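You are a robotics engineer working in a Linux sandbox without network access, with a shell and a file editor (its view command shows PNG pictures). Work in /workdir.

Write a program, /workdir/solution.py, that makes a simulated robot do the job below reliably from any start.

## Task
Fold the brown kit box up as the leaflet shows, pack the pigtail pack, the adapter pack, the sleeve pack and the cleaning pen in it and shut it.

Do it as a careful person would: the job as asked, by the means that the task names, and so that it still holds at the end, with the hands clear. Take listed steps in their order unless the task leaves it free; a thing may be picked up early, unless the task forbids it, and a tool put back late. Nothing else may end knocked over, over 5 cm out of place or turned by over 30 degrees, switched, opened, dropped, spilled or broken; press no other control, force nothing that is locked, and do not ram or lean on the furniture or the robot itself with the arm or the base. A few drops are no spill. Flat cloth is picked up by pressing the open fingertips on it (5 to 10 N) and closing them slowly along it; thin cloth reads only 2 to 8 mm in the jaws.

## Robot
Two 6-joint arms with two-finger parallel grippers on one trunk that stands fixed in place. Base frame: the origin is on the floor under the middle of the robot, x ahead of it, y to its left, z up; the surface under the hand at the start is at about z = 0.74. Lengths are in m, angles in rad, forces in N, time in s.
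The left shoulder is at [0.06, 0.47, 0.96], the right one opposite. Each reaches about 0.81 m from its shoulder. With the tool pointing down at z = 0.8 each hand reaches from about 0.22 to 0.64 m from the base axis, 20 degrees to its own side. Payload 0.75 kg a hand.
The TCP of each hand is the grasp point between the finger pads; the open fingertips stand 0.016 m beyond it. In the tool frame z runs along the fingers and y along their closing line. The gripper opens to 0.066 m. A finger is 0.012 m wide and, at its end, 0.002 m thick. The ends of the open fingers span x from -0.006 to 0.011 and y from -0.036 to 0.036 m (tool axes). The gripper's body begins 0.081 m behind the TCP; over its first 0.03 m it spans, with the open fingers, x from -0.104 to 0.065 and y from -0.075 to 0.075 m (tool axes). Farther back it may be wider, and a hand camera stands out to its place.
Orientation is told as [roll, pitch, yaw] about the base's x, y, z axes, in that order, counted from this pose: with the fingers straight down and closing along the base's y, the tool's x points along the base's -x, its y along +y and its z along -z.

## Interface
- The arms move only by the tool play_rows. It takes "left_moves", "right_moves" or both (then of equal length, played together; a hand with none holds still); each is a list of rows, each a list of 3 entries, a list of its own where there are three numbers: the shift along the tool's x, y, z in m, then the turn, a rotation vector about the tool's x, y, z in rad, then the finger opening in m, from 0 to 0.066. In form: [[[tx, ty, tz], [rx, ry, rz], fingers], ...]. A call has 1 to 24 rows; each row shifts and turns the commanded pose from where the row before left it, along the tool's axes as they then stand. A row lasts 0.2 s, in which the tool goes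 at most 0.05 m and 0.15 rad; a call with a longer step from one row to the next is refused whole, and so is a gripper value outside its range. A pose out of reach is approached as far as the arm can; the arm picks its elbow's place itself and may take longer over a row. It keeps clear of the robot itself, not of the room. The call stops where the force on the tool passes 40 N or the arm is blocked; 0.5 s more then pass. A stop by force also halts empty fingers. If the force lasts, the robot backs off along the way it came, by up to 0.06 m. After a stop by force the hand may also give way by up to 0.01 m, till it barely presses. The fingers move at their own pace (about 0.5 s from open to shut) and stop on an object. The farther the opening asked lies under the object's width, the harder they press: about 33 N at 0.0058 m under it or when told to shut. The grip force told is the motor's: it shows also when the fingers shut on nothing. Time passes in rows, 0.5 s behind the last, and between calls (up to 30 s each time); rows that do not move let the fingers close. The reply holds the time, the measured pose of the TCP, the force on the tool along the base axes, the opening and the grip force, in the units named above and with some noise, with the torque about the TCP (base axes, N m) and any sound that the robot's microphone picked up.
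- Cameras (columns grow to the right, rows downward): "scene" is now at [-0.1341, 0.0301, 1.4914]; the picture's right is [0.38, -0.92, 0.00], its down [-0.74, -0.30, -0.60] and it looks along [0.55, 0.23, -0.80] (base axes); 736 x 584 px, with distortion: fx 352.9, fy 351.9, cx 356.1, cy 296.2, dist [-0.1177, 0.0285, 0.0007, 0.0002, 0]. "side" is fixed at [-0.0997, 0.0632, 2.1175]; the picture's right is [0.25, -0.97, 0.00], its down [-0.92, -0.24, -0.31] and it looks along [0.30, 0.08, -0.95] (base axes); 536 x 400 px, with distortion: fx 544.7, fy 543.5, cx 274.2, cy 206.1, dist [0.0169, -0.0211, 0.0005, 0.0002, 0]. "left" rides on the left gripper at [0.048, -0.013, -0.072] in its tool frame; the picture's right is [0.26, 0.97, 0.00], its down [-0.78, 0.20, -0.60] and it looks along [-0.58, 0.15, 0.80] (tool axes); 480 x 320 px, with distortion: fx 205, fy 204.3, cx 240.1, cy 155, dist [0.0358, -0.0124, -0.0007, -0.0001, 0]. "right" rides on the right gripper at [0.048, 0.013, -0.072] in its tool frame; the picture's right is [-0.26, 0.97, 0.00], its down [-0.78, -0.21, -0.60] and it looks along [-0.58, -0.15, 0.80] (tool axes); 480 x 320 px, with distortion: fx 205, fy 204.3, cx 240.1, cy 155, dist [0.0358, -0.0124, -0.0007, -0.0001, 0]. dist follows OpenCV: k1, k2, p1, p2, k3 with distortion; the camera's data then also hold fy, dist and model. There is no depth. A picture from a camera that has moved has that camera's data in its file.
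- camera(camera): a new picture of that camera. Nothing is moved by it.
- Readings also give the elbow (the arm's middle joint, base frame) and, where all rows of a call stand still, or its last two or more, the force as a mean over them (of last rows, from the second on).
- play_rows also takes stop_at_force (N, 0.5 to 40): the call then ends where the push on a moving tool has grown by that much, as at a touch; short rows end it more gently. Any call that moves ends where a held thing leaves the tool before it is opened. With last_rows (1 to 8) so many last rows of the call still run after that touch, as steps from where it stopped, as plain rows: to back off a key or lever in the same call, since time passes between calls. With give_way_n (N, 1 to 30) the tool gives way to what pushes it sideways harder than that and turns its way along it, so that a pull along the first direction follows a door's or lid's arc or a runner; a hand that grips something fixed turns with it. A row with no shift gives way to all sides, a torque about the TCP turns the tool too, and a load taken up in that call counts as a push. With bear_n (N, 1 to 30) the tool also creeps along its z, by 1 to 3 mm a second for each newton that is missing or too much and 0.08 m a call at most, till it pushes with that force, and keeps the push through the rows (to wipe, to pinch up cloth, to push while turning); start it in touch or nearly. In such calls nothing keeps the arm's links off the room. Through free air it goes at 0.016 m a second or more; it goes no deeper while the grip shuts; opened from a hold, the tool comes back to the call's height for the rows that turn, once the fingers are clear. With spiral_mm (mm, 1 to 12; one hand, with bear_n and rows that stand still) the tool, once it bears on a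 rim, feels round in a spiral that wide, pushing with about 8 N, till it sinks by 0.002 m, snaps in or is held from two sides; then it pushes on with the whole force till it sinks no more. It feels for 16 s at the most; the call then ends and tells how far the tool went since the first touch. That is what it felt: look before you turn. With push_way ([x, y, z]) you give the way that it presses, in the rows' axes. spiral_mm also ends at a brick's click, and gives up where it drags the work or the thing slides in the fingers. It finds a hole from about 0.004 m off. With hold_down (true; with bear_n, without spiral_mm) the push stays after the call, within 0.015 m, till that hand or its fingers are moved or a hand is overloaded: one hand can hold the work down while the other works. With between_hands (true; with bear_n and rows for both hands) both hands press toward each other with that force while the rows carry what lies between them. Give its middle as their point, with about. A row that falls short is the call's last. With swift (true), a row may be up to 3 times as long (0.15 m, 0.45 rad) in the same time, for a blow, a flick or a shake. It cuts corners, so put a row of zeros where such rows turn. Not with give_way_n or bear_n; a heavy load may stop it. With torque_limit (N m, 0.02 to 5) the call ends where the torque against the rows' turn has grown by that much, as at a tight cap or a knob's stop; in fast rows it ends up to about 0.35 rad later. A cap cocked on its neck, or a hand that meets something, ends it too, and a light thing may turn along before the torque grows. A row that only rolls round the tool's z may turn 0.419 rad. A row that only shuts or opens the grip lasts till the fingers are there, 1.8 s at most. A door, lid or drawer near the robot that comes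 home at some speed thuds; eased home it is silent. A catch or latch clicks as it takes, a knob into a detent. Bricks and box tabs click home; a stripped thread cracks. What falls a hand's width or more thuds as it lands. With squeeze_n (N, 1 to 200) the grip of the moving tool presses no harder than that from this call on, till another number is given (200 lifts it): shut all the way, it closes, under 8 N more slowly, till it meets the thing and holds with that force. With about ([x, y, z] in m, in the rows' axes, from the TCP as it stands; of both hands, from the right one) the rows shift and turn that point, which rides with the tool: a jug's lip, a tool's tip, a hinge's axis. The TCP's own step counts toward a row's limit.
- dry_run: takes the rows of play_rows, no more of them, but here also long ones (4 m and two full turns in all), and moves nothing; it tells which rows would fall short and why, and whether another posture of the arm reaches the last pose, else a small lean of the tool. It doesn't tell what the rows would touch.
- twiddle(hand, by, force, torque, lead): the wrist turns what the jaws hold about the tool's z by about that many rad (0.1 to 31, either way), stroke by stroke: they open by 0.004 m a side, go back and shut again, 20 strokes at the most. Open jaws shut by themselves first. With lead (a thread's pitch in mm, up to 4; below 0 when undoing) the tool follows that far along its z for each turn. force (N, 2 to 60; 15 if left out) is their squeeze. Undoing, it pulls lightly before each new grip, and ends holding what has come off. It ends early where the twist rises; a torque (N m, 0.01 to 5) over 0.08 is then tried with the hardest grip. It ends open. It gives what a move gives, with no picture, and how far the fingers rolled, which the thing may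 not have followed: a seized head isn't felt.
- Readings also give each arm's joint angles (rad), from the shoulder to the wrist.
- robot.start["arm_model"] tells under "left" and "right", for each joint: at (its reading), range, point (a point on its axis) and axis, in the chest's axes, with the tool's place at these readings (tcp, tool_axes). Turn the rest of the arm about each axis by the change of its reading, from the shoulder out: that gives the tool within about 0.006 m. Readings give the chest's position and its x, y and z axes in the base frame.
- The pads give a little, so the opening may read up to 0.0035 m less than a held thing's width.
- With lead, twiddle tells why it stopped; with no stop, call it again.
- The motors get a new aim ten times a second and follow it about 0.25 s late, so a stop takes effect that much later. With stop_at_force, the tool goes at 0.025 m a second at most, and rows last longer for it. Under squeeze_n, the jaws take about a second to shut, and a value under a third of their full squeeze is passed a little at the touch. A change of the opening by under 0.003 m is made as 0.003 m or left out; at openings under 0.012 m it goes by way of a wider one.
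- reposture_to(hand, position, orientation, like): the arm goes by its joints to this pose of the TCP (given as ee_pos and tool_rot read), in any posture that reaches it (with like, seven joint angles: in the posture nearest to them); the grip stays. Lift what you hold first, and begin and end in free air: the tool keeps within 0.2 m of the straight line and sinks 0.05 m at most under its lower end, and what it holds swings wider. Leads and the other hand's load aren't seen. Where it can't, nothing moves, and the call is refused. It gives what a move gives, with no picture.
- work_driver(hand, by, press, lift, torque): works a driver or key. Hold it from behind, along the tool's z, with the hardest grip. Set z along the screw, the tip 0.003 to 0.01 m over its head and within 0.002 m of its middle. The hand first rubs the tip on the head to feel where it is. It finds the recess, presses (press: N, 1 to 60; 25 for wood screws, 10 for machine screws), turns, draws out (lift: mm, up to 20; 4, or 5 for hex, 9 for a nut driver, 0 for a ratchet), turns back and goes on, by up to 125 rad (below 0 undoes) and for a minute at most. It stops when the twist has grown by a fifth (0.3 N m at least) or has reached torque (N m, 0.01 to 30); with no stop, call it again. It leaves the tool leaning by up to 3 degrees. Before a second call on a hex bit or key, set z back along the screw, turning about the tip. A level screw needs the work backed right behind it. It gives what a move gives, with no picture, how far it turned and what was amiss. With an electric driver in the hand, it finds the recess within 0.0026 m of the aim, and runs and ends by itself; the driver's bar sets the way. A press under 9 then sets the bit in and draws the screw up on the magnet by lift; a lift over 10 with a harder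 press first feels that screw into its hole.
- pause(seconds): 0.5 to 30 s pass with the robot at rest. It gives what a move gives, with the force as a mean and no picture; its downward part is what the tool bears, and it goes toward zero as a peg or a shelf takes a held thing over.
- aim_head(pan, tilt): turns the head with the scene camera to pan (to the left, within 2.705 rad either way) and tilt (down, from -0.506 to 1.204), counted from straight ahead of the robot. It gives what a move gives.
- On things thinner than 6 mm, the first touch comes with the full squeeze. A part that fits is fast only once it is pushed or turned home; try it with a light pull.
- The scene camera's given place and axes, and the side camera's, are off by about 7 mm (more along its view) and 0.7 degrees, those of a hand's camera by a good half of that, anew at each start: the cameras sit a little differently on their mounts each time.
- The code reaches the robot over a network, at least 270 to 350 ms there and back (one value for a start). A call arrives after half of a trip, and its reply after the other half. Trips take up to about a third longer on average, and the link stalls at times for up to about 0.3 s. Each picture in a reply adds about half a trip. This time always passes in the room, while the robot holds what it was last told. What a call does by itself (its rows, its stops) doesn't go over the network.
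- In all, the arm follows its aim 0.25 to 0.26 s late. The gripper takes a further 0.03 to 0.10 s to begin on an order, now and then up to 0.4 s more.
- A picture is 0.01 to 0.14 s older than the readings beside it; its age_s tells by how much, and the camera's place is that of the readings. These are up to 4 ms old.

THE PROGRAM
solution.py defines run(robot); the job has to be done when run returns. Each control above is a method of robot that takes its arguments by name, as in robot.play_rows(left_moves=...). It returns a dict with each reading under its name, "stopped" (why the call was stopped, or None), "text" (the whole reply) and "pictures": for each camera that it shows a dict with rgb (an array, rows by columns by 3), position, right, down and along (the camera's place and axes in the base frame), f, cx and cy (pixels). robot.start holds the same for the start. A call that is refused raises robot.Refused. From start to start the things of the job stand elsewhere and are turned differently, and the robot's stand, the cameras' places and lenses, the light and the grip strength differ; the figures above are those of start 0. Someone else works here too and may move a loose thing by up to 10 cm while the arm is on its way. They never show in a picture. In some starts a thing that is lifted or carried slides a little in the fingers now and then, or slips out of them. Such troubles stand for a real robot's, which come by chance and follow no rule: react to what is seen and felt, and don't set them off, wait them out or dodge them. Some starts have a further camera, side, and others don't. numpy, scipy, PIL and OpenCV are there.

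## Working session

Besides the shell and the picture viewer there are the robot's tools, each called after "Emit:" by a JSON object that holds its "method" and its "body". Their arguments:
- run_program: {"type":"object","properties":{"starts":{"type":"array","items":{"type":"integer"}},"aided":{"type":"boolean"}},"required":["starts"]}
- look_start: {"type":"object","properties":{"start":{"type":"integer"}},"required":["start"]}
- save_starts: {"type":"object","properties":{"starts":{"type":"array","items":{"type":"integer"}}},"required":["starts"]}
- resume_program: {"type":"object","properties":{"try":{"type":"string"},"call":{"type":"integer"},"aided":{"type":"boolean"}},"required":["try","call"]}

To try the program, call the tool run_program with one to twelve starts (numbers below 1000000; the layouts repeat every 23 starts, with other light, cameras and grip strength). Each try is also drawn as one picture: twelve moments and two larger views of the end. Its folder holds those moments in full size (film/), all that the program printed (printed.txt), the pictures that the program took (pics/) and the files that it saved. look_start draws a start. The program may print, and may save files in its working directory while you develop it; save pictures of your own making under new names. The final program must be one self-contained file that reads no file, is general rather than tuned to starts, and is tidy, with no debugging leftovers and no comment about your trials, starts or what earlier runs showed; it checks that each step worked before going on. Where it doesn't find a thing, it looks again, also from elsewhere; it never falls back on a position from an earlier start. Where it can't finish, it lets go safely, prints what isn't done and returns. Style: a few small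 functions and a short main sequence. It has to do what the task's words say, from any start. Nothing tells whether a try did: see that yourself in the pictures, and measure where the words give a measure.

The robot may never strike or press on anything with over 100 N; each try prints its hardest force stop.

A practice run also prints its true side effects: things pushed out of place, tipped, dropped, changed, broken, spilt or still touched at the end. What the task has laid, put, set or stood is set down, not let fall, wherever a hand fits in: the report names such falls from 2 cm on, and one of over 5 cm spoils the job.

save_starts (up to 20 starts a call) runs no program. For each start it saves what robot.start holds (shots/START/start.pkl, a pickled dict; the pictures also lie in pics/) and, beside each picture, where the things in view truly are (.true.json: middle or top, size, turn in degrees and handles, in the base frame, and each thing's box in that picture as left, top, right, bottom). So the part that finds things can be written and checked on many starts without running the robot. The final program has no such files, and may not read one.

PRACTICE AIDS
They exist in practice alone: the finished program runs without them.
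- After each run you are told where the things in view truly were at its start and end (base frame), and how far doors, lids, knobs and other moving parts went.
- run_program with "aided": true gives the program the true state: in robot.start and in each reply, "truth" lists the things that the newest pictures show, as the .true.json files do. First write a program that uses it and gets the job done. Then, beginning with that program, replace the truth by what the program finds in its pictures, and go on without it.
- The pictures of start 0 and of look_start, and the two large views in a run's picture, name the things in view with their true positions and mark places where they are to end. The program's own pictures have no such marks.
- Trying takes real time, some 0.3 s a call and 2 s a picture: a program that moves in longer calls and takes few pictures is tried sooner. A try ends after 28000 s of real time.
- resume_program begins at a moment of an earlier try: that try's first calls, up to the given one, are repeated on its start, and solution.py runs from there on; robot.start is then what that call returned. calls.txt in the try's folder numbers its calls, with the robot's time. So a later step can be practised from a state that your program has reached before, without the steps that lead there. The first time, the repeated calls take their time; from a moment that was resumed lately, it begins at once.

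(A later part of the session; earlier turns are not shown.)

Emit:
{"method": "run_program", "body": {"starts": [126,127,129,132,137,138], "aided": true}}

```text
start 126: the program ran to its end; ended at 1113 s after 656 calls; force stops 1, the hardest at 40 N; side effects: none; picture: runs/116_start126/film.png
truly, at the start (base frame, m): brown kit box middle [0.401, 0.119, 0.741], turned -13.0 degrees; pigtail pack middle [0.536, -0.2, 0.75], turned 69.0 degrees; brown kit box inside top [0.401, 0.121, 0.743], turned -13.0 degrees; adapter pack middle [0.441, -0.12, 0.751], turned 9.0 degrees; sleeve pack middle [0.334, -0.24, 0.749], turned 85.0 degrees; cleaning pen middle [0.299, -0.135, 0.749], turned 42.0 degrees; brown kit box left front ear middle [0.259, 0.032, 0.741], turned to -0.0 degrees (shut 90.0, open 0.0); brown kit box left side middle [0.286, 0.146, 0.741], turned to 0.0 degrees (shut 90.0, open 0.0); brown kit box front wall middle [0.374, 0.004, 0.741], turned to -0.0 degrees (shut 90.0, open 0.0); brown kit box wall top middle [0.367, -0.025, 0.741], turned to -0.0 degrees (shut 90.0, open 0.0); brown kit box inner wall middle [0.36, -0.054, 0.741], turned to -0.0 degrees (shut 90.0, open 0.0); brown kit box left back ear middle [0.313, 0.26, 0.741], turned to 0.0 degrees (shut 90.0, open 0.0); brown kit box right front ear middle [0.489, -0.023, 0.741], turned to -0.0 degrees (shut 90.0, open 0.0); brown kit box back wall middle [0.428, 0.234, 0.741], turned to -0.0 degrees (shut 90.0, open 0.0); brown kit box right side middle [0.516, 0.092, 0.741], turned to 0.0 degrees (shut 90.0, open 0.0); brown kit box right back ear middle [0.543, 0.206, 0.741], turned to 0.0 degrees (shut 90.0, open 0.0)
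truly, at the end (base frame, m): brown kit box middle [0.376, -0.106, 0.741], turned 0.0 degrees; pigtail pack middle [0.34, -0.132, 0.753], turned 89.0 degrees; brown kit box inside top [0.376, -0.104, 0.743], turned 0.0 degrees; adapter pack middle [0.338, -0.064, 0.754], turned 89.0 degrees; sleeve pack middle [0.415, -0.139, 0.752], turned 89.0 degrees; cleaning pen middle [0.387, -0.064, 0.752], turned 89.0 degrees; brown kit box wall top middle [0.376, -0.195, 0.794], turned to 92.4 degrees (shut 90.0, open 0.0); brown kit box left front ear middle [0.314, -0.195, 0.768], turned to 89.6 degrees (shut 90.0, open 0.0); brown kit box front wall middle [0.376, -0.198, 0.768], turned to 89.5 degrees (shut 90.0, open 0.0); brown kit box lid flap middle [0.376, -0.186, 0.773], turned to 87.5 degrees (shut 90.0, open 0.0); brown kit box inner wall middle [0.376, -0.191, 0.768], turned to 86.8 degrees (shut 90.0, open 0.0); brown kit box right front ear middle [0.439, -0.194, 0.768], turned to 89.6 degrees (shut 90.0, open 0.0); brown kit box left lid wing middle [0.291, -0.103, 0.774], turned to 95.9 degrees (shut 90.0, open 0.0); brown kit box left side middle [0.284, -0.107, 0.768], turned to 89.5 degrees (shut 90.0, open 0.0); brown kit box lid middle [0.376, -0.099, 0.795], turned to 92.2 degrees (shut 90.0, open 0.0)
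truly, parts that move: brown kit box left front ear turns from 90 (shut) to 0 (open) degrees: -0 at the start, -1.1 to 118.6 on the way, 89.6 at the end; brown kit box left side turns from 90 (shut) to 0 (open) degrees: 0 at the start, 0 to 134.7 on the way, 89.5 at the end; brown kit box front wall turns from 90 (shut) to 0 (open) degrees: -0 at the start, -0.3 to 90.5 on the way, 89.5 at the end; brown kit box wall top turns from 90 (shut) to 0 (open) degrees: -0 at the start, -0.2 to 108 on the way, 92.4 at the end; brown kit box inner wall turns from 90 (shut) to 0 (open) degrees: -0 at the start, -0.3 to 106.8 on the way, 86.8 at the end; brown kit box left back ear turns from 90 (shut) to 0 (open) degrees: 0 at the start, -1.1 to 168.4 on the way, 89.5 at the end; brown kit box right front ear turns from 90 (shut) to 0 (open) degrees: -0 at the start, -0 to 121.7 on the way, 89.6 at the end; brown kit box back wall turns from 90 (shut) to 0 (open) degrees: -0 at the start, -0.9 to 90.5 on the way, 87.6 at the end
done

start 127: the program ran to its end; ended at 1174 s after 655 calls; force stops 1, the hardest at 40 N; side effects: none; picture: runs/116_start127/film.png
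truly, at the start (base frame, m): brown kit box middle [0.375, 0.16, 0.741], turned 11.0 degrees; pigtail pack middle [0.317, -0.119, 0.75], turned 172.0 degrees; brown kit box inside top [0.375, 0.162, 0.743], turned 11.0 degrees; adapter pack middle [0.568, -0.152, 0.751], turned 118.0 degrees; sleeve pack middle [0.394, -0.238, 0.749], turned 94.0 degrees; cleaning pen middle [0.237, -0.176, 0.749], turned -106.0 degrees; brown kit box inner wall middle [0.41, -0.014, 0.741], turned to -0.0 degrees (shut 90.0, open 0.0); brown kit box wall top middle [0.404, 0.015, 0.741], turned to -0.0 degrees (shut 90.0, open 0.0); brown kit box left front ear middle [0.282, 0.021, 0.741], turned to -0.0 degrees (shut 90.0, open 0.0); brown kit box left side middle [0.259, 0.137, 0.741], turned to 0.0 degrees (shut 90.0, open 0.0); brown kit box front wall middle [0.398, 0.044, 0.741], turned to -0.0 degrees (shut 90.0, open 0.0); brown kit box left back ear middle [0.236, 0.252, 0.741], turned to 0.0 degrees (shut 90.0, open 0.0); brown kit box right front ear middle [0.514, 0.068, 0.741], turned to -0.0 degrees (shut 90.0, open 0.0); brown kit box back wall middle [0.352, 0.276, 0.741], turned to -0.0 degrees (shut 90.0, open 0.0); brown kit box right side middle [0.491, 0.183, 0.741], turned to 0.0 degrees (shut 90.0, open 0.0); leaflet middle [0.638, 0.142, 0.873], turned -90.0 degrees
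truly, at the end (base frame, m): brown kit box middle [0.382, -0.107, 0.741], turned -1.0 degrees; pigtail pack middle [0.338, -0.135, 0.753], turned 86.0 degrees; brown kit box inside top [0.382, -0.106, 0.743], turned -1.0 degrees; adapter pack middle [0.347, -0.057, 0.754], turned 88.0 degrees; sleeve pack middle [0.421, -0.141, 0.752], turned 87.0 degrees; cleaning pen middle [0.396, -0.067, 0.752], turned 89.0 degrees; brown kit box wall top middle [0.38, -0.196, 0.794], turned to 91.7 degrees (shut 90.0, open 0.0); brown kit box left front ear middle [0.318, -0.195, 0.768], turned to 89.6 degrees (shut 90.0, open 0.0); brown kit box front wall middle [0.38, -0.199, 0.768], turned to 89.5 degrees (shut 90.0, open 0.0); brown kit box lid flap middle [0.38, -0.188, 0.772], turned to 87.3 degrees (shut 90.0, open 0.0); brown kit box inner wall middle [0.38, -0.192, 0.768], turned to 87.6 degrees (shut 90.0, open 0.0); brown kit box right front ear middle [0.442, -0.197, 0.768], turned to 89.6 degrees (shut 90.0, open 0.0); brown kit box left lid wing middle [0.297, -0.102, 0.774], turned to 96.6 degrees (shut 90.0, open 0.0); brown kit box left side middle [0.29, -0.106, 0.768], turned to 89.4 degrees (shut 90.0, open 0.0); brown kit box lid middle [0.382, -0.1, 0.794], turned to 92.4 degrees (shut 90.0, open 0.0)
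truly, parts that move: brown kit box inner wall turns from 90 (shut) to 0 (open) degrees: -0 at the start, -0.2 to 106.8 on the way, 87.6 at the end; brown kit box wall top turns from 90 (shut) to 0 (open) degrees: -0 at the start, -0.2 to 106.4 on the way, 91.7 at the end; brown kit box left front ear turns from 90 (shut) to 0 (open) degrees: -0 at the start, -0.2 to 118 on the way, 89.6 at the end; brown kit box left side turns from 90 (shut) to 0 (open) degrees: 0 at the start, 0 to 134.1 on the way, 89.4 at the end; brown kit box front wall turns from 90 (shut) to 0 (open) degrees: -0 at the start, -0.3 to 92.1 on the way, 89.5 at the end; brown kit box left back ear turns from 90 (shut) to 0 (open) degrees: 0 at the start, -0.2 to 167 on the way, 89.5 at the end; brown kit box right front ear turns from 90 (shut) to 0 (open) degrees: -0 at the start, -0 to 121.5 on the way, 89.6 at the end; brown kit box back wall turns from 90 (shut) to 0 (open) degrees: -0 at the start, -0.3 to 90.5 on the way, 87.6 at the end
done

start 129: the program ran to its end; ended at 1389 s after 802 calls; force stops 4, the hardest at 40 N; side effects: none; picture: runs/116_start129/film.png
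truly, at the start (base frame, m): brown kit box middle [0.359, 0.162, 0.741], turned 22.0 degrees; pigtail pack middle [0.554, -0.081, 0.75], turned -41.0 degrees; brown kit box inside top [0.359, 0.164, 0.743], turned 22.0 degrees; adapter pack middle [0.574, -0.198, 0.751], turned -153.0 degrees; sleeve pack middle [0.44, -0.16, 0.749], turned -132.0 degrees; cleaning pen middle [0.247, -0.277, 0.749], turned -76.0 degrees; brown kit box front wall middle [0.403, 0.052, 0.741], turned to -0.0 degrees (shut 90.0, open 0.0); brown kit box left front ear middle [0.293, 0.01, 0.741], turned to -0.0 degrees (shut 90.0, open 0.0); brown kit box wall top middle [0.414, 0.025, 0.741], turned to -0.0 degrees (shut 90.0, open 0.0); brown kit box inner wall middle [0.424, -0.003, 0.741], turned to -0.0 degrees (shut 90.0, open 0.0); brown kit box left side middle [0.249, 0.119, 0.741], turned to 0.0 degrees (shut 90.0, open 0.0); brown kit box right front ear middle [0.512, 0.096, 0.741], turned to -0.0 degrees (shut 90.0, open 0.0); brown kit box right side middle [0.469, 0.206, 0.741], turned to 0.0 degrees (shut 90.0, open 0.0); brown kit box back wall middle [0.316, 0.272, 0.741], turned to -0.0 degrees (shut 90.0, open 0.0); brown kit box left back ear middle [0.206, 0.228, 0.741], turned to 0.0 degrees (shut 90.0, open 0.0); brown kit box right back ear middle [0.426, 0.315, 0.741], turned to 0.0 degrees (shut 90.0, open 0.0)
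truly, at the end (base frame, m): brown kit box middle [0.37, -0.113, 0.741], turned 3.0 degrees; pigtail pack middle [0.329, -0.125, 0.753], turned -88.0 degrees; brown kit box inside top [0.37, -0.111, 0.743], turned 3.0 degrees; adapter pack middle [0.328, -0.06, 0.764], turned -86.0 degrees; sleeve pack middle [0.408, -0.126, 0.752], turned -90.0 degrees; cleaning pen middle [0.382, -0.083, 0.752], turned -89.0 degrees; brown kit box wall top middle [0.374, -0.201, 0.794], turned to 93.8 degrees (shut 90.0, open 0.0); brown kit box front wall middle [0.374, -0.205, 0.768], turned to 89.5 degrees (shut 90.0, open 0.0); brown kit box lid flap middle [0.373, -0.193, 0.772], turned to 87.3 degrees (shut 90.0, open 0.0); brown kit box inner wall middle [0.374, -0.198, 0.768], turned to 85.5 degrees (shut 90.0, open 0.0); brown kit box right front ear middle [0.436, -0.199, 0.768], turned to 89.6 degrees (shut 90.0, open 0.0); brown kit box left lid wing middle [0.285, -0.113, 0.774], turned to 95.6 degrees (shut 90.0, open 0.0); brown kit box left side middle [0.278, -0.117, 0.768], turned to 89.6 degrees (shut 90.0, open 0.0); brown kit box lid middle [0.37, -0.106, 0.794], turned to 92.4 degrees (shut 90.0, open 0.0); brown kit box right lid wing middle [0.455, -0.106, 0.774], turned to 95.4 degrees (shut 90.0, open 0.0)
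truly, parts that move: brown kit box front wall turns from 90 (shut) to 0 (open) degrees: -0 at the start, -0.5 to 94.9 on the way, 89.5 at the end; brown kit box left front ear turns from 90 (shut) to 0 (open) degrees: -0 at the start, -0.2 to 115.2 on the way, 89.6 at the end; brown kit box wall top turns from 90 (shut) to 0 (open) degrees: -0 at the start, -0.2 to 96.7 on the way, 93.8 at the end; brown kit box inner wall turns from 90 (shut) to 0 (open) degrees: -0 at the start, -0.1 to 109.7 on the way, 85.5 at the end; brown kit box left side turns from 90 (shut) to 0 (open) degrees: 0 at the start, 0 to 132.7 on the way, 89.6 at the end; brown kit box right front ear turns from 90 (shut) to 0 (open) degrees: -0 at the start, -0 to 117.1 on the way, 89.6 at the end; brown kit box right side turns from 90 (shut) to 0 (open) degrees: 0 at the start, 0 to 124.9 on the way, 89.6 at the end; brown kit box back wall turns from 90 (shut) to 0 (open) degrees: -0 at the start, -0.3 to 90.4 on the way, 87.6 at the end
Could not fold the near wing: the right hand does not reach [0.454 0.079 0.76 ].
done

start 132: the program ran to its end; ended at 1341 s after 750 calls; force stops 1, the hardest at 40 N; side effects: none; picture: runs/116_start132/film.png
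truly, at the start (base frame, m): brown kit box middle [0.394, 0.193, 0.741], turned 7.0 degrees; pigtail pack middle [0.543, -0.183, 0.75], turned -88.0 degrees; brown kit box inside top [0.393, 0.195, 0.743], turned 7.0 degrees; adapter pack middle [0.51, -0.056, 0.751], turned -81.0 degrees; sleeve pack middle [0.407, -0.178, 0.749], turned -158.0 degrees; cleaning pen middle [0.24, -0.053, 0.749], turned -89.0 degrees; brown kit box left front ear middle [0.29, 0.063, 0.741], turned to -0.0 degrees (shut 90.0, open 0.0); brown kit box front wall middle [0.407, 0.076, 0.741], turned to -0.0 degrees (shut 90.0, open 0.0); brown kit box left side middle [0.276, 0.18, 0.741], turned to 0.0 degrees (shut 90.0, open 0.0); brown kit box wall top middle [0.411, 0.046, 0.741], turned to -0.0 degrees (shut 90.0, open 0.0); brown kit box inner wall middle [0.414, 0.017, 0.741], turned to -0.0 degrees (shut 90.0, open 0.0); brown kit box right front ear middle [0.524, 0.09, 0.741], turned to -0.0 degrees (shut 90.0, open 0.0); brown kit box left back ear middle [0.263, 0.297, 0.741], turned to 0.0 degrees (shut 90.0, open 0.0); brown kit box right side middle [0.511, 0.207, 0.741], turned to 0.0 degrees (shut 90.0, open 0.0); brown kit box back wall middle [0.38, 0.311, 0.741], turned to -0.0 degrees (shut 90.0, open 0.0); brown kit box right back ear middle [0.497, 0.324, 0.741], turned to 0.0 degrees (shut 90.0, open 0.0)
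truly, at the end (base frame, m): brown kit box middle [0.384, -0.101, 0.741], turned 1.0 degrees; pigtail pack middle [0.347, -0.122, 0.753], turned -91.0 degrees; brown kit box inside top [0.384, -0.1, 0.743], turned 1.0 degrees; adapter pack middle [0.347, -0.054, 0.754], turned -89.0 degrees; sleeve pack middle [0.423, -0.132, 0.752], turned -90.0 degrees; cleaning pen middle [0.397, -0.079, 0.752], turned -90.0 degrees; brown kit box wall top middle [0.385, -0.19, 0.794], turned to 91.2 degrees (shut 90.0, open 0.0); brown kit box left front ear middle [0.323, -0.191, 0.768], turned to 89.6 degrees (shut 90.0, open 0.0); brown kit box front wall middle [0.385, -0.193, 0.768], turned to 89.5 degrees (shut 90.0, open 0.0); brown kit box lid flap middle [0.385, -0.182, 0.773], turned to 87.5 degrees (shut 90.0, open 0.0); brown kit box inner wall middle [0.385, -0.186, 0.768], turned to 88.0 degrees (shut 90.0, open 0.0); brown kit box left lid wing middle [0.299, -0.099, 0.774], turned to 96.5 degrees (shut 90.0, open 0.0); brown kit box right front ear middle [0.448, -0.189, 0.768], turned to 89.6 degrees (shut 90.0, open 0.0); brown kit box left side middle [0.292, -0.103, 0.768], turned to 89.3 degrees (shut 90.0, open 0.0); brown kit box lid middle [0.384, -0.094, 0.795], turned to 92.2 degrees (shut 90.0, open 0.0)
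truly, parts that move: brown kit box left front ear turns from 90 (shut) to 0 (open) degrees: -0 at the start, -0.6 to 120.9 on the way, 89.6 at the end; brown kit box front wall turns from 90 (shut) to 0 (open) degrees: -0 at the start, -0.2 to 90.9 on the way, 89.5 at the end; brown kit box left side turns from 90 (shut) to 0 (open) degrees: 0 at the start, 0 to 134.3 on the way, 89.3 at the end; brown kit box wall top turns from 90 (shut) to 0 (open) degrees: -0 at the start, -0.1 to 108.6 on the way, 91.2 at the end; brown kit box inner wall turns from 90 (shut) to 0 (open) degrees: -0 at the start, -0.1 to 106.7 on the way, 88 at the end; brown kit box right front ear turns from 90 (shut) to 0 (open) degrees: -0 at the start, -0 to 121.5 on the way, 89.6 at the end; brown kit box left back ear turns from 90 (shut) to 0 (open) degrees: 0 at the start, -0.5 to 166.6 on the way, 89.5 at the end; brown kit box right side turns from 90 (shut) to 0 (open) degrees: 0 at the start, 0 to 124.1 on the way, 89.3 at the end
done

start 137: the program ran to its end; ended at 1470 s after 811 calls; force stops 0; side effects: none; picture: runs/116_start137/film.png
truly, at the start (base frame, m): brown kit box middle [0.314, 0.131, 0.741], turned -14.0 degrees; pigtail pack middle [0.517, 0.057, 0.75], turned -16.0 degrees; brown kit box inside top [0.315, 0.132, 0.743], turned -14.0 degrees; adapter pack middle [0.507, -0.03, 0.751], turned 19.0 degrees; sleeve pack middle [0.311, -0.098, 0.749], turned 164.0 degrees; cleaning pen middle [0.383, -0.191, 0.749], turned -33.0 degrees; brown kit box back wall middle [0.342, 0.246, 0.741], turned to -0.0 degrees (shut 90.0, open 0.0); brown kit box inner wall middle [0.272, -0.042, 0.741], turned to -0.0 degrees (shut 90.0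, open 0.0); brown kit box left side middle [0.199, 0.159, 0.741], turned to 0.0 degrees (shut 90.0, open 0.0); brown kit box right side middle [0.429, 0.103, 0.741], turned to 0.0 degrees (shut 90.0, open 0.0); brown kit box wall top middle [0.279, -0.013, 0.741], turned to -0.0 degrees (shut 90.0, open 0.0); brown kit box front wall middle [0.286, 0.016, 0.741], turned to -0.0 degrees (shut 90.0, open 0.0); brown kit box right front ear middle [0.401, -0.012, 0.741], turned to -0.0 degrees (shut 90.0, open 0.0); brown kit box left back ear middle [0.228, 0.273, 0.741], turned to 0.0 degrees (shut 90.0, open 0.0); brown kit box right back ear middle [0.457, 0.217, 0.741], turned to 0.0 degrees (shut 90.0, open 0.0); brown kit box lid middle [0.369, 0.355, 0.741], turned to 0.0 degrees (shut 90.0, open 0.0)
truly, at the end (base frame, m): brown kit box middle [0.385, -0.107, 0.741], turned 3.0 degrees; pigtail pack middle [0.348, -0.133, 0.753], turned -88.0 degrees; brown kit box inside top [0.385, -0.105, 0.743], turned 3.0 degrees; adapter pack middle [0.344, -0.059, 0.754], turned 92.0 degrees; sleeve pack middle [0.424, -0.139, 0.752], turned 90.0 degrees; cleaning pen middle [0.391, -0.086, 0.752], turned -87.0 degrees; brown kit box wall top middle [0.389, -0.196, 0.795], turned to 83.5 degrees (shut 90.0, open 0.0); brown kit box front wall middle [0.389, -0.199, 0.768], turned to 89.5 degrees (shut 90.0, open 0.0); brown kit box lid flap middle [0.388, -0.187, 0.772], turned to 87.4 degrees (shut 90.0, open 0.0); brown kit box inner wall middle [0.389, -0.192, 0.769], turned to 95.7 degrees (shut 90.0, open 0.0); brown kit box left lid wing middle [0.3, -0.107, 0.774], turned to 96.7 degrees (shut 90.0, open 0.0); brown kit box left side middle [0.293, -0.111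, 0.768], turned to 89.3 degrees (shut 90.0, open 0.0); brown kit box right front ear middle [0.451, -0.193, 0.768], turned to 89.6 degrees (shut 90.0, open 0.0); brown kit box lid middle [0.384, -0.1, 0.794], turned to 92.4 degrees (shut 90.0, open 0.0)
truly, parts that move: brown kit box back wall turns from 90 (shut) to 0 (open) degrees: -0 at the start, -1.2 to 90.5 on the way, 87.7 at the end; brown kit box inner wall turns from 90 (shut) to 0 (open) degrees: -0 at the start, -0 to 110.2 on the way, 95.7 at the end; brown kit box left side turns from 90 (shut) to 0 (open) degrees: 0 at the start, 0 to 132.8 on the way, 89.3 at the end; brown kit box right side turns from 90 (shut) to 0 (open) degrees: 0 at the start, 0 to 125.8 on the way, 89.3 at the end; brown kit box wall top turns from 90 (shut) to 0 (open) degrees: -0 at the start, -0.1 to 92.3 on the way, 83.5 at the end; brown kit box front wall turns from 90 (shut) to 0 (open) degrees: -0 at the start, -0.1 to 95.3 on the way, 89.5 at the end; brown kit box right front ear turns from 90 (shut) to 0 (open) degrees: -0 at the start, -0 to 117.1 on the way, 89.6 at the end; brown kit box left back ear turns from 90 (shut) to 0 (open) degrees: 0 at the start, 0 to 170.6 on the way, 89.7 at the end
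done

start 138: the program ran to its end; ended at 1124 s after 658 calls; force stops 2, the hardest at 40 N; side effects: none; picture: runs/116_start138/film.png
truly, at the start (base frame, m): brown kit box middle [0.378, 0.22, 0.741], turned -21.0 degrees; pigtail pack middle [0.481, -0.012, 0.75], turned -12.0 degrees; brown kit box inside top [0.379, 0.221, 0.743], turned -21.0 degrees; adapter pack middle [0.443, -0.102, 0.751], turned 118.0 degrees; sleeve pack middle [0.244, -0.035, 0.749], turned -13.0 degrees; cleaning pen middle [0.29, -0.108, 0.749], turned 3.0 degrees; brown kit box left side middle [0.267, 0.262, 0.741], turned to 0.0 degrees (shut 90.0, open 0.0); brown kit box inner wall middle [0.315, 0.054, 0.741], turned to -0.0 degrees (shut 90.0, open 0.0); brown kit box front wall middle [0.336, 0.109, 0.741], turned to -0.0 degrees (shut 90.0, open 0.0); brown kit box back wall middle [0.42, 0.33, 0.741], turned to -0.0 degrees (shut 90.0, open 0.0); brown kit box left front ear middle [0.226, 0.152, 0.741], turned to -0.0 degrees (shut 90.0, open 0.0); brown kit box wall top middle [0.325, 0.081, 0.741], turned to -0.0 degrees (shut 90.0, open 0.0); brown kit box right side middle [0.488, 0.178, 0.741], turned to 0.0 degrees (shut 90.0, open 0.0); brown kit box left back ear middle [0.31, 0.372, 0.741], turned to 0.0 degrees (shut 90.0, open 0.0); brown kit box right front ear middle [0.446, 0.068, 0.741], turned to -0.0 degrees (shut 90.0, open 0.0); brown kit box right back ear middle [0.53, 0.287, 0.741], turned to 0.0 degrees (shut 90.0, open 0.0)
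truly, at the end (base frame, m): brown kit box middle [0.375, -0.103, 0.741], turned -2.0 degrees; pigtail pack middle [0.342, -0.127, 0.753], turned -93.0 degrees; brown kit box inside top [0.375, -0.101, 0.743], turned -2.0 degrees; adapter pack middle [0.342, -0.05, 0.754], turned 87.0 degrees; sleeve pack middle [0.414, -0.134, 0.752], turned -92.0 degrees; cleaning pen middle [0.39, -0.081, 0.752], turned -94.0 degrees; brown kit box wall top middle [0.372, -0.191, 0.795], turned to 89.7 degrees (shut 90.0, open 0.0); brown kit box left front ear middle [0.31, -0.189, 0.768], turned to 89.6 degrees (shut 90.0, open 0.0); brown kit box front wall middle [0.372, -0.195, 0.768], turned to 89.5 degrees (shut 90.0, open 0.0); brown kit box lid flap middle [0.372, -0.183, 0.772], turned to 87.2 degrees (shut 90.0, open 0.0); brown kit box inner wall middle [0.372, -0.188, 0.768], turned to 89.6 degrees (shut 90.0, open 0.0); brown kit box right front ear middle [0.434, -0.193, 0.768], turned to 89.6 degrees (shut 90.0, open 0.0); brown kit box left lid wing middle [0.29, -0.096, 0.774], turned to 95.5 degrees (shut 90.0, open 0.0); brown kit box lid middle [0.375, -0.096, 0.794], turned to 92.5 degrees (shut 90.0, open 0.0); brown kit box left side middle [0.283, -0.1, 0.768], turned to 89.3 degrees (shut 90.0, open 0.0); brown kit box right lid wing middle [0.46, -0.102, 0.774], turned to 95.3 degrees (shut 90.0, open 0.0)
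truly, parts that move: brown kit box left side turns from 90 (shut) to 0 (open) degrees: 0 at the start, 0 to 132.5 on the way, 89.3 at the end; brown kit box inner wall turns from 90 (shut) to 0 (open) degrees: -0 at the start, -0.2 to 110.3 on the way, 89.6 at the end; brown kit box front wall turns from 90 (shut) to 0 (open) degrees: -0 at the start, -0.4 to 92.4 on the way, 89.5 at the end; brown kit box back wall turns from 90 (shut) to 0 (open) degrees: -0 at the start, -1.8 to 90.5 on the way, 87.6 at the end; brown kit box left front ear turns from 90 (shut) to 0 (open) degrees: -0 at the start, -0.1 to 118.9 on the way, 89.6 at the end; brown kit box wall top turns from 90 (shut) to 0 (open) degrees: -0 at the start, -0.1 to 90 on the way, 89.7 at the end; brown kit box right side turns from 90 (shut) to 0 (open) degrees: 0 at the start, 0 to 123.7 on the way, 89.3 at the end; brown kit box left back ear turns from 90 (shut) to 0 (open) degrees: 0 at the start, 0 to 168 on the way, 89.5 at the end
done
```

```bash
cd /workdir; for f in runs/11[56]_*/log.txt; do echo -n "$(basename $(dirname $f)) "; awk '/=====/{printf " %s:", substr($2,1,6)} /lifted gf/{printf "%s", ($4>0.6?"+":"-")} /FAILED/{printf "F"} /STOP/{printf "S"}' $f; echo; done; awk '/===== *pack/{f=1} /===== *fold_flap/{f=0} f' runs/116_start129/log.txt | grep -v "^station\|^   [a-z][a-z][a-z] \[\|pressed"| cut -c1-200;  awk '/===== *near_wing/{f=1} /===== *lift_lid/{f=0} f' runs/116_start129/log.txt | grep -v "^station\|^   [a-z][a-z][a-z] \["| cut -c1-200
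```

```text
115_start117  survey: clear_: place: far_si:S--+ near_s:-+ fold_e: crease:S-+ lock_f:+ pack: fold_f:+ far_wi:-+ near_w:-+ lift_l: shut:
115_start118  survey: clear_: place: far_si:-+ near_s:--+ fold_e: crease:-+ lock_f:+ pack: fold_f:-+ far_wi:-+ near_w:-+ lift_l: shut:
115_start123  survey: clear_: place: far_si:-+ near_s:+ fold_e: crease:S-+ lock_f:+ pack: fold_f:+ far_wi:+ near_w:+ lift_l: shut:SFSFSFSF
115_start124  survey: clear_: place: far_si:-+ near_s:-+ fold_e: crease:+ lock_f:+ pack: fold_f:-+ far_wi:-+ near_w:-+ lift_l: shut:
115_start125  survey: clear_: place: far_si:-+ near_s:-+ fold_e: crease:S-+ lock_f:+ pack: fold_f:+ far_wi:-+ near_w:+ lift_l: shut:SFSSFSSFSSF
115_start128  survey: clear_: place: far_si:-+ near_s:+ fold_e: crease:S-+ lock_f:+FFFF
116_start126  survey: clear_: place: far_si:-+ near_s:-+ fold_e: crease:S+ lock_f:+ pack: fold_f:-+ far_wi:-+ near_w:-+ lift_l: shut:
116_start127  survey: clear_: place: far_si:-+ near_s:+ fold_e: crease:S+ lock_f:+ pack: fold_f:-+ far_wi:-+ near_w:-+ lift_l: shut:
116_start129  survey: clear_: place: far_si:-+ near_s:-+ fold_e: crease:SS-+ lock_f:+ pack: fold_f:-+ far_wi:-S+ near_w:--S-F+ lift_l: shut:
116_start132  survey: clear_:S place: far_si:-+ near_s:-+ fold_e: crease:S-+ lock_f:+ pack: fold_f:-+ far_wi:-+ near_w:-+ lift_l: shut:
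116_start137  survey: clear_: place: far_si:-+ near_s:-+ fold_e: crease:+ lock_f:+ pack: fold_f:-+ far_wi:-+ near_w:+ lift_l: shut:
116_start138  survey: clear_: place: far_si:-+ near_s:-+ fold_e: crease:SS+ lock_f:+ pack: fold_f:-+ far_wi:-+ near_w:+ lift_l: shut:
===== pack
saved pack at time 624.2
located [0.364 0.191] -0.1 {} [(272, 4058)] [0.359 0.191 0]
located [0.366 0.191] 0.3 {} [(273, 3811)] [0.359 0.191 0] IW=85
located [0.355 0.093] 2.1 {} [(214, 3607)] [0.352 0.085 3]
located [0.359 0.094] 3.1 {} [(210, 3855)] [0.353 0.086 3]
located [0.346 0.064] 4.1 {} [(163, 3757)] [0.344 0.055 5]
items {'cle': array([ 0.249, -0.26 , -1.281]), 'ada': array([ 0.58 , -0.197,  0.444]), 'pig': array([ 0.561, -0.079, -0.713]), 'sle': array([ 0.445, -0.158,  0.833])}
 678 drawn [0.344 0.055 5] [ 146 -164   21] F [11  7  2] w0.0 
located [0.345 0.064] 4.2 {} [(166, 4119)] [0.344 0.055 5]
items {'cle': array([ 0.248, -0.261, -1.281]), 'ada': array([ 0.579, -0.197,  0.464]), 'pig': array([ 0.507, -0.089, -0.713]), 'sle': array([ 0.445, -0.157,  0.842])}
 697 at item [0.344 0.055 5] [ -1 -33   7] [-1 33  7] F [1 2 2] w65.6 
 702 gripped [0.344 0.055 5] [ -1 -24   5] [-1 23  5] F [-1 -4  4] w46.6 
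located [0.35  0.055] 5.2 {} [(207, 3715)] [0.344 0.055 5]
 710 put [0.344 0.055 5] LFe=90 [-65 -17   8] [-18 -18   8] F [0 1 4] w46.6 
located [0.366 0.059] 8.8 {} [(136, 3347)] [0.344 0.055 5]
located [0.345 0.064] 4.0 {} [(162, 3557)] [0.344 0.055 5]
located [0.345 0.064] 4.1 {} [(157, 3591)] [0.344 0.055 5]
items {'cle': array([ 0.249, -0.261, -1.281]), 'ada': array([ 0.578, -0.197,  0.444]), 'sle': array([ 0.445, -0.158,  0.833])}
 751 at item [0.344 0.055 5] [  0 -24   6] [ 0 30  6] F [-7  2  3] w53.7 
 755 gripped [0.344 0.055 5] [  2 -14   6] [ 2 19  6] F [-2  1  4] w32.8 
located [0.348 0.055] 4.9 {} [(203, 3971)] [0.344 0.055 5]
 763 put [0.344 0.055 5] [ 52 -21  10] [ 20 -20  10] F [0 0 3] w32.8 
located [0.347 0.055] 4.7 {} [(218, 3831)] [0.344 0.055 5]
 777 at item [0.344 0.055 5] [ -1 -29   4] [-1 33  5] F [-10   0   3] w61.8 
 781 gripped [0.344 0.055 5] [  2 -18   5] [ 2 23  5] F [-3  1  2] w40.7 
located [0.346 0.064] 4.2 {} [(130, 3106)] [0.344 0.055 5]
 791 put [0.344 0.054 5] [-18  46  21] [-59  46  20] F [-4 -4 12] w40.7 
located [0.348 0.054] 5.0 {} [(199, 3154)] [0.344 0.054 5]
 808 at item [0.344 0.054 5] [ -4 -20   8] [-4 17  2] F [0 3 3] w37.8 
 812 gripped [0.344 0.054 5] [ -4 -12   5] [-4  6  3] F [ 0 -2  3] w17.6 
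located [0.348 0.055] 5.0 {} [(211, 3291)] [0.344 0.054 5]
 821 put [0.344 0.054 5] [ 0 30 11] [18 30 12] F [1 1 2] w17.6 
[('pig', [-45.0, -16.0, 13.0], -85.0, 0), ('ada', [-45.0, 52.0, 24.0], -87.0, 20), ('sle', [32.0, -23.0, 12.0], -86.0, 0), ('cle', [5.0, 20.0, 12.0], -86.0, 0)]
===== near_wing
saved near_wing at time 1063.3
located [ 0.348 -0.106] 6.6 {} [(90, 3216)] [0.347 -0.115 7]
located [ 0.354 -0.112] 7.9 {} [(124, 3133)] [0.347 -0.115 7]
   pressed right 20 11.6 [ 1.8  4.4 24.6]
located [ 0.394 -0.116] 2.6 {} [(242, 3346)] [0.386 -0.118 2]
located [ 0.399 -0.109] 2.4 {} [(218, 3251)] [0.390 -0.112 1]
located [ 0.396 -0.111] 2.6 {} [(214, 3273)] [0.388 -0.113 2]
1104 seated gf 10.6 shift -0.2 [0.388 -0.113 2] [-16   2   6] [43  2  1] F [20 -6  6] w59.6 
1107 lifted gf 0.0 [0.388 -0.113 2] [-46  -6  40] [ 9 -4 33] F [ 1  0 -6] w55.7 
located [ 0.411 -0.104] 6.8 {} [(122, 2224)] [0.388 -0.113 2]
located [ 0.402 -0.13 ] 0.3 {} [(209, 2615)] [0.394 -0.131 0] LBe=86
located [ 0.405 -0.101] 8.0 {} [(123, 2238)] [0.382 -0.110 3]
located [ 0.404 -0.11 ] 2.2 {} [(166, 2363)] [0.396 -0.120 1]
located [ 0.405 -0.11 ] 1.4 {} [(134, 2283)] [0.397 -0.121 1]
   pressed right 20 10.8 [-2.1 -1.7 24.9]
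located [ 0.392 -0.123] 3.6 {} [(172, 2548)] [0.386 -0.125 3]
located [ 0.389 -0.122] 4.7 {} [(123, 2267)] [0.382 -0.124 4]
1149 seated gf 0.1 shift -10.0 [0.381 -0.124 4] [-51 -10  12] [ 4 -5  5] F [ 2 -4  0] w55.7 
1152 lifted gf 0.0 [0.381 -0.124 4] [-54  -6  39] [ 1 -3 33] F [ 1  0 -4] w55.7 
located [ 0.398 -0.114] 8.0 {} [(98, 2101)] [0.381 -0.124 4]
   STOP 1160.3 stopped in row 9 (right hand): the force on the tool passed its limit at 40 N (the readings are from after the stop); the commanded pose is now the measured one
located [ 0.407 -0.12 ] 2.6 {} [(132, 2081)] [0.400 -0.122 2]
located [ 0.401 -0.114] 3.8 {} [(152, 2099)] [0.394 -0.116 3]
located [ 0.396 -0.115] 4.5 {} [(97, 1927)] [0.390 -0.117 4]
1179 seated gf 8.8 shift 0.0 [0.390 -0.117 4] [-16   1   6] [43  1  0] F [17 -2  4] w59.4 
1182 lifted gf 0.1 [0.390 -0.117 4] Lw=5 [-41  -5  37] [15 -2 32] F [ 0  0 -5] w55.9 
located [ 0.413 -0.106] 9.5 {} [(108, 2019)] [0.390 -0.117 4]
FAILED fold the near wing the right hand does not reach [0.454 0.079 0.76 ] 
located [ 0.398 -0.11 ] 5.1 {} [(207, 3286)] [0.390 -0.112 4]
located [ 0.398 -0.109] 5.3 {} [(210, 3270)] [0.390 -0.112 4]
   pressed right 20 12.0 [ 5.1 10.8 23.5]
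located [ 0.404 -0.111] 5.2 {} [(213, 3167)] [0.395 -0.114 4]
located [ 0.403 -0.111] 5.2 {} [(208, 3194)] [0.394 -0.114 4]
1239 seated gf 7.0 shift -0.6 [0.394 -0.114 4] [-16   2   5] [42  2  0] F [16 -2  1] w58.5 
1243 lifted gf 2.5 [0.394 -0.114 4] Lw=49 [-28   1  36] [28  2 30] F [ 6  2 -8] w57.0 
1245 set [0.394 -0.114 4] Lw=22 [-1  1 17] [55  1 12] F [0 0 3] w55.9 
1252 upright gf 1.9 [0.394 -0.114 4] Lw=97 [-61   2  40] [-5  2 33] F [ 9 -5  5] w56.8 
1255 folded gf 0.1 [0.394 -0.114 4] Lw=172 [-86   1  15] [-32   3   7] F [-3  3 11] w54.8 
1264 near wing [0.394 -0.114 4] Lw=96 [-119  459  322] [-87 505 321] F [ 3 -3  1] w55.9 
```

```bash
cd /workdir; cat src/30_view.py; sed -n '1,/^def locate/p' src/45_box.py; cat dev/pv.py; ls dev/*.py | tr '\n' ' '
```

```text
# ---------------------------------------------------------------- pictures

def camera_pose(picture):
    axes = np.transpose([picture["right"], picture["down"], picture["along"]])
    return frame(turn(turn_of(axes)), picture["position"])


def sample(image, pixels, outside=0.0):
    return map_coordinates(image, [pixels[..., 1], pixels[..., 0]], order=1, cval=outside)


class View:
    """A picture, its camera's pose, how brown each pixel is and where the black robot hides the view."""

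    def __init__(self, picture, pose, arm=None):
        self.rgb, self.pose, self.arm = picture["rgb"], pose, arm
        self.q = arm.q if arm else None
        self.focus = np.array([picture["f"], picture["fy"]])
        self.centre = np.array([picture["cx"], picture["cy"]])
        self.dist = np.array(picture["dist"], float)
        self.colour = cv2.GaussianBlur(self.rgb.astype(np.float32), (0, 0), 0.7)
        red, _, blue = self.colour.transpose(2, 0, 1)
        self.brown = (red - blue) / (red + blue + 12)
        self.red = np.ascontiguousarray(red)
        light = self.colour.max(2)
        dark = ((light < np.where(self.near_platform(), 0.72, 0.4) * np.percentile(light, 85)) & (self.brown < 0.2) | (light < 22)).astype(np.uint8)
        dark = cv2.morphologyEx(dark, cv2.MORPH_OPEN, np.ones((5, 5), np.uint8))
        self.hidden = cv2.dilate(dark, np.ones((5, 5), np.uint8)).astype(np.float32)

    def near_platform(self):
        """The pixels of a head picture in which the robot's grey platform may hide the table."""
        rows, columns = np.indices(self.brown.shape)
        edge = self.project(np.array([(0.25, y, TABLE) for y in np.linspace(0.8, -0.7, 30)]))
        return self.arm is None and rows > np.interp(columns, *edge.T)

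    def project(self, points, pose=None):
        pose = self.pose if pose is None else pose
        local = (points - pose[:3, 3]) @ pose[:3, :3]
        flat = local[..., :2] / np.maximum(local[..., 2:], 1e-3)
        r2 = np.minimum((flat ** 2).sum(-1, keepdims=True), 3)
        tangential = 2 * flat * (flat @ self.dist[[3, 2]])[..., None] + r2 * self.dist[[3, 2]]
        return (flat * (1 + self.dist[0] * r2 + self.dist[1] * r2 ** 2) + tangential) * self.focus + self.centre


def peak(response, offsets, least):
    """For each row of responses: whether it has a clear peak, and at which offset."""
    k = np.clip(response.argmax(1), 1, len(offsets) - 2)
    before, top, after = (response[np.arange(len(k)), k + i] for i in (-1, 0, 1))
    finer = np.clip((before - after) / np.minimum(2 * (before - 2 * top + after), -1e-6), -1, 1)
    clear = (top > least) & (np.minimum(before, after) > 0) & (top >= np.maximum(before, after))
    return clear, offsets[k] + finer * (offsets[1] - offsets[0])


# ---------------------------------------------------------------- the box as it is folded

ENDS = {"near": -1, "far": 1}


def both(half):
    return half + [(-x, y) for x, y in half[::-1]]


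def flat_panels():
    """Each panel's parent, a point of its hinge, the bearing in which it lies from there and its corners, in mm."""
    panels = {
        "floor": (None, (0, 0), 0, both([(91.5, -91.5), (91.5, 91.5)])),
        "front wall": ("floor", (0, -91.5), -90, both([(91.5, -144.5), (91.5, -91.5)])),
        "wall top": ("front wall", (0, -144.5), -90, both([(87, -151.4), (88, -144.5)])),
        "inner wall": ("wall top", (0, -151.4), -90, both([(87, -201.5), (87, -151.4)])),
        "back wall": ("floor", (0, 91.6), 90, both([(91.5, 91.5), (91.5, 144.5)])),
        "lid": ("back wall", (0, 144.5), 90, both([(87.3, 144.5), (87.3, 318.3)])),
        "flap": ("lid", (0, 318.3), 90, both([(84, 318.3), (72, 362.5)]))}
    ear = np.array([(94.5, 88), (143, 88), (143, 127), (133, 147), (94.5, 147)])
    wing = np.array([(87.3, 150), (98, 154), (108, 162), (118, 175), (130.5, 200), (130.5, 295), (87.3, 308)])
    for name, s in ENDS.items():
        corners = np.array([(91.5, -88), (144.7, -88), (144.7, 88), (91.5, 88)])
        panels[name + " side"] = ("floor", (91.5 * s, 0), 90 - 90 * s, corners * (s, 1))
        panels[name + " front ear"] = (name + " side", (118 * s, -88.2), -90, ear * (s, -1))
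        panels[name + " back ear"] = (name + " side", (118 * s, 88.2), 90, ear * (s, 1))
        panels[name + " wing"] = ("lid", (87.3 * s, 245), 90 - 90 * s, wing * (s, 1))
    return panels


def slab(corners):
    """A panel's corners on both faces, and pairs of points along its rims, each a small step apart."""
    rim = [(a + s * unit(b - a), a + (s + 1) * unit(b - a)) for a, b in zip(np.array(corners), np.roll(corners, -1, 0))
           for s in np.arange(3, np.linalg.norm(b - a) - 2.5, 4)]
    return [np.vstack([np.insert(np.array(points, float), 2, z, axis=-1) for z in (0, 3)]) / 1000 for points in (corners, rim)]


PANELS = flat_panels()
SLABS = {name: slab(panel[3]) for name, panel in PANELS.items()}


def panel_poses(box, folds):
    """Where each panel is, given the folds' angles in degrees."""
    poses = {}
    for name, (parent, point, bearing, _) in PANELS.items():
        poses[name] = poses.get(parent, box) @ hinge(heading(bearing - 90), np.r_[point, 1.5] / 1000, np.radians(folds.get(name, 0)))
    return poses


def draw_box(view, box, folds):
    """The pixels that the box covers."""
    mask, poses = np.zeros(view.brown.shape, np.uint8), panel_poses(box, folds)
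    for name, (corners, _) in SLABS.items():
        cv2.fillConvexPoly(mask, cv2.convexHull((16 * view.project(place(poses[name], corners))).astype(np.int32)), 1, shift=4)
    return mask.astype(np.float32)


def match_outline(view, box, folds, reach):
    """For each panel, the points of it on the box's outline, where they truly show, and the outline's normals there."""
    mask, poses, offsets, matches = draw_box(view, box, folds), panel_poses(box, folds), np.arange(-reach, reach + 0.1, 0.5), {}
    for name, (corners, rim) in SLABS.items():
        pixels, ahead = view.project(place(poses[name], rim)).transpose(1, 0, 2)
        across = unit(ahead - pixels)[:, ::-1] * (1, -1)
        hull = view.project(place(poses[name], corners))
        across *= np.sign(((pixels - hull.mean(0)) * across).sum(1, keepdims=True))
        outermost = ((hull - pixels[:, None]) * across[:, None]).sum(2).max(1) < 0.1
        free = outermost & (sample(mask, pixels + 2.5 * across, 1) + sample(mask, pixels + 5 * across, 1) == 0)
        line, side = pixels[:, None] + offsets[:, None] * across[:, None], 1.5 * across[:, None]
        step = sample(view.brown, line - side) - sample(view.brown, line + side)
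        step[sample(view.hidden, line - side, 1) + sample(view.hidden, line + side, 1) > 0] = 0
        clear, offset = peak(step, offsets, 0.06)
        matches[name] = np.c_[rim[:, 0], pixels + offset[:, None] * across, across][free & clear]
    return matches


def fit_box(views, box, folds, loose, reaches=(10, 6, 3, 2)):
    """Fit the box's place and the loose folds to its outline; also tells how many points of the outline fit."""
    def unpack(x):
        return box @ frame(turn(Z * x[2]), (x[0], x[1], 0)), {**folds, **{n: folds.get(n, 0) + a for n, a in zip(loose, x[3:])}}

    def residuals(x):
        poses = panel_poses(*unpack(x))
        return np.concatenate([misses(view, np.linalg.solve(poses[name], view.pose), found)
                               for view, match in zip(views, matches) for name, found in match.items() if len(found)] + [x / spread])

    spread, limit = np.r_[0.02, 0.02, 0.1, [10] * len(loose)], np.r_[1, 1, 1, [16] * len(loose)]
    x = np.zeros(len(spread))
    for reach in reaches:
        matches = [match_outline(view, *unpack(x), reach) for view in views]
        fit = least_squares(residuals, x, bounds=(-limit, limit), x_scale=spread, loss="soft_l1" if reach > 5 else "cauchy", f_scale=max(reach / 6, 0.5))
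        x = fit.x
    return *unpack(x), int((np.abs(fit.fun[:-len(x)]) < 1).sum())


def table_grid(cell):
    """Points on the table, x down the rows and y along the columns."""
    x, y = np.meshgrid(np.arange(-0.1, 0.8, cell), np.arange(-0.6, 0.8, cell), indexing="ij")
    return np.stack([x, y, np.full_like(x, TABLE)], -1)


def card_map(view):
    """From 0.5 where a pixel is as brown as card to -0.5 where it is like the table, and 0 where it is hidden."""
    pixels = view.project(table_grid(0.01))
    table = np.median(sample(view.brown, pixels)[sample(view.hidden, pixels, 1) == 0])
    return (np.clip((view.brown - table) / 0.12, 0, 1) - 0.5) * (1 - view.hidden)


def search_box(view, box, folds, turns):
    """Search the whole table for a brown patch of the shape that the box has near a pose, turned by one of some angles."""
    cell, size, eye = 0.004, 105, view.pose[:3, 3]
    grid = table_grid(cell)
    brown, found = sample(card_map(view), view.project(grid)).astype(np.float32), []
    for angle in np.radians(turns):
        turned, shape = box @ frame(turn(Z * angle)), np.zeros((2 * size + 1,) * 2, np.float32)
        for name, pose in panel_poses(turned, folds).items():
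            corners = place(pose, SLABS[name][0]) - eye
            cells = (eye + corners * (TABLE - eye[2]) / corners[:, 2:] - box[:3, 3]) / cell + size
            cv2.fillConvexPoly(shape, cv2.convexHull(cells[:, 1::-1].round().astype(np.int32)), 1)
        score = cv2.filter2D(brown, -1, 2 * shape - cv2.dilate(shape, np.ones((9, 9))), borderType=cv2.BORDER_CONSTANT)
        found.append((score.max(), frame(turned[:3, :3], grid[np.unravel_index(score.argmax(), score.shape)])))
    return max(found, key=lambda guess: guess[0])[1]


def locate(rig, *guesses, turns=range(-24, 25, 3)):
"""saved scene pictures of a run, with the state that the program had then"""
import sys,glob,json,pickle,os,numpy as np,cv2
sys.path.insert(0,'/workdir/dev')
import core as C
C.debug=lambda *a:None
def recs(f):
    out=[]; f=open(f,'rb')
    try:
        while 1: out.append(pickle.load(f))
    except EOFError: return out
class Run:
    def __init__(s,run):
        s.d=glob.glob('/workdir/runs/%s*'%run)[0]
        times=[float(l.split()[1]) for l in open(s.d+'/calls.txt') if 'camera' in l]
        pics=[p for p in sorted(glob.glob(s.d+'/pics/*.png'),key=lambda p:int(os.path.basename(p).split('_')[0])) if '/000_' not in p]
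        s.pics=list(zip(times[-len(pics):],pics)); s.moves=recs(s.d+'/moves.pkl')
        f=[f for f in glob.glob(s.d+'/*.pkl') if not f.endswith(('moves.pkl','looks.pkl','survey.pkl'))][0]
        s.rest=pickle.load(open(f,'rb'))['rest']
    def at(s,t,cam='scene'):
        t,p=[(a,p) for a,p in s.pics if a>=t-.5 and cam in p][0]
        pic=json.load(open(p[:-4]+'.json')); pic['rgb']=cv2.imread(p)[...,::-1].copy()
        m=[m for m in s.moves if m['t']<=t][-1]
        return C.View(pic,C.camera_pose(pic)@s.rest['head_error']),m['box'],dict(m['rest']['folds'])
def overlay(view,box,folds,k=3):
    im=cv2.resize(view.rgb[...,::-1],None,fx=k,fy=k,interpolation=cv2.INTER_CUBIC); P=C.panel_poses(box,folds); al=[]
    for n,(c,_) in C.SLABS.items():
        p=(view.project(C.place(P[n],c[:len(c)//2]))+.5)*k; al.append(p); cv2.polylines(im,[p.astype(np.int32)],True,(255,255,0),1,cv2.LINE_AA)
    for n,m in C.match_outline(view,box,folds,2).items():
        for r in m: cv2.circle(im,tuple(((r[3:5]+.5)*k).astype(int)),2,(0,0,255),-1)
    al=np.vstack(al); x0,y0=np.maximum(al.min(0).astype(int)-50,0); x1,y1=al.max(0).astype(int)+50
    return im[y0:y1,x0:x1]
dev/at.py dev/core.py dev/e1.py dev/e10.py dev/e11.py dev/e12.py dev/e13.py dev/e14.py dev/e15.py dev/e16.py dev/e17.py dev/e18.py dev/e19.py dev/e2.py dev/e20.py dev/e21.py dev/e22.py dev/e23.py dev/e24.py dev/e25.py dev/e26.py dev/e27.py dev/e28.py dev/e29.py dev/e3.py dev/e30.py dev/e31.py dev/e32.py dev/e33.py dev/e34.py dev/e35.py dev/e36.py dev/e37.py dev/e38.py dev/e4.py dev/e40.py dev/e41.py dev/e42.py dev/e43.py dev/e44.py dev/e45.py dev/e46.py dev/e47.py dev/e48.py dev/e49.py dev/e5.py dev/e50.py dev/e51.py dev/e52.py dev/e6.py dev/e7.py dev/e8.py dev/e9.py dev/ed.py dev/fake.py dev/fk.py dev/fmax.py dev/geo.py dev/go.py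 dev/grip.py dev/h.py dev/it.py dev/k.py dev/lay.py dev/lf.py dev/lf2.py dev/lib0.py dev/m.py dev/moves.py dev/mv.py dev/ov.py dev/peek.py dev/pv.py dev/reach.py dev/sheet.py dev/t.py dev/t10.py dev/t11.py dev/t12.py dev/t13.py dev/t14.py dev/t15.py dev/t2.py dev/t3.py dev/t4.py dev/t5.py dev/t6.py dev/t7.py dev/t8.py dev/t9.py dev/tr.py dev/u.py dev/v.py dev/x.py dev/y.py 
```

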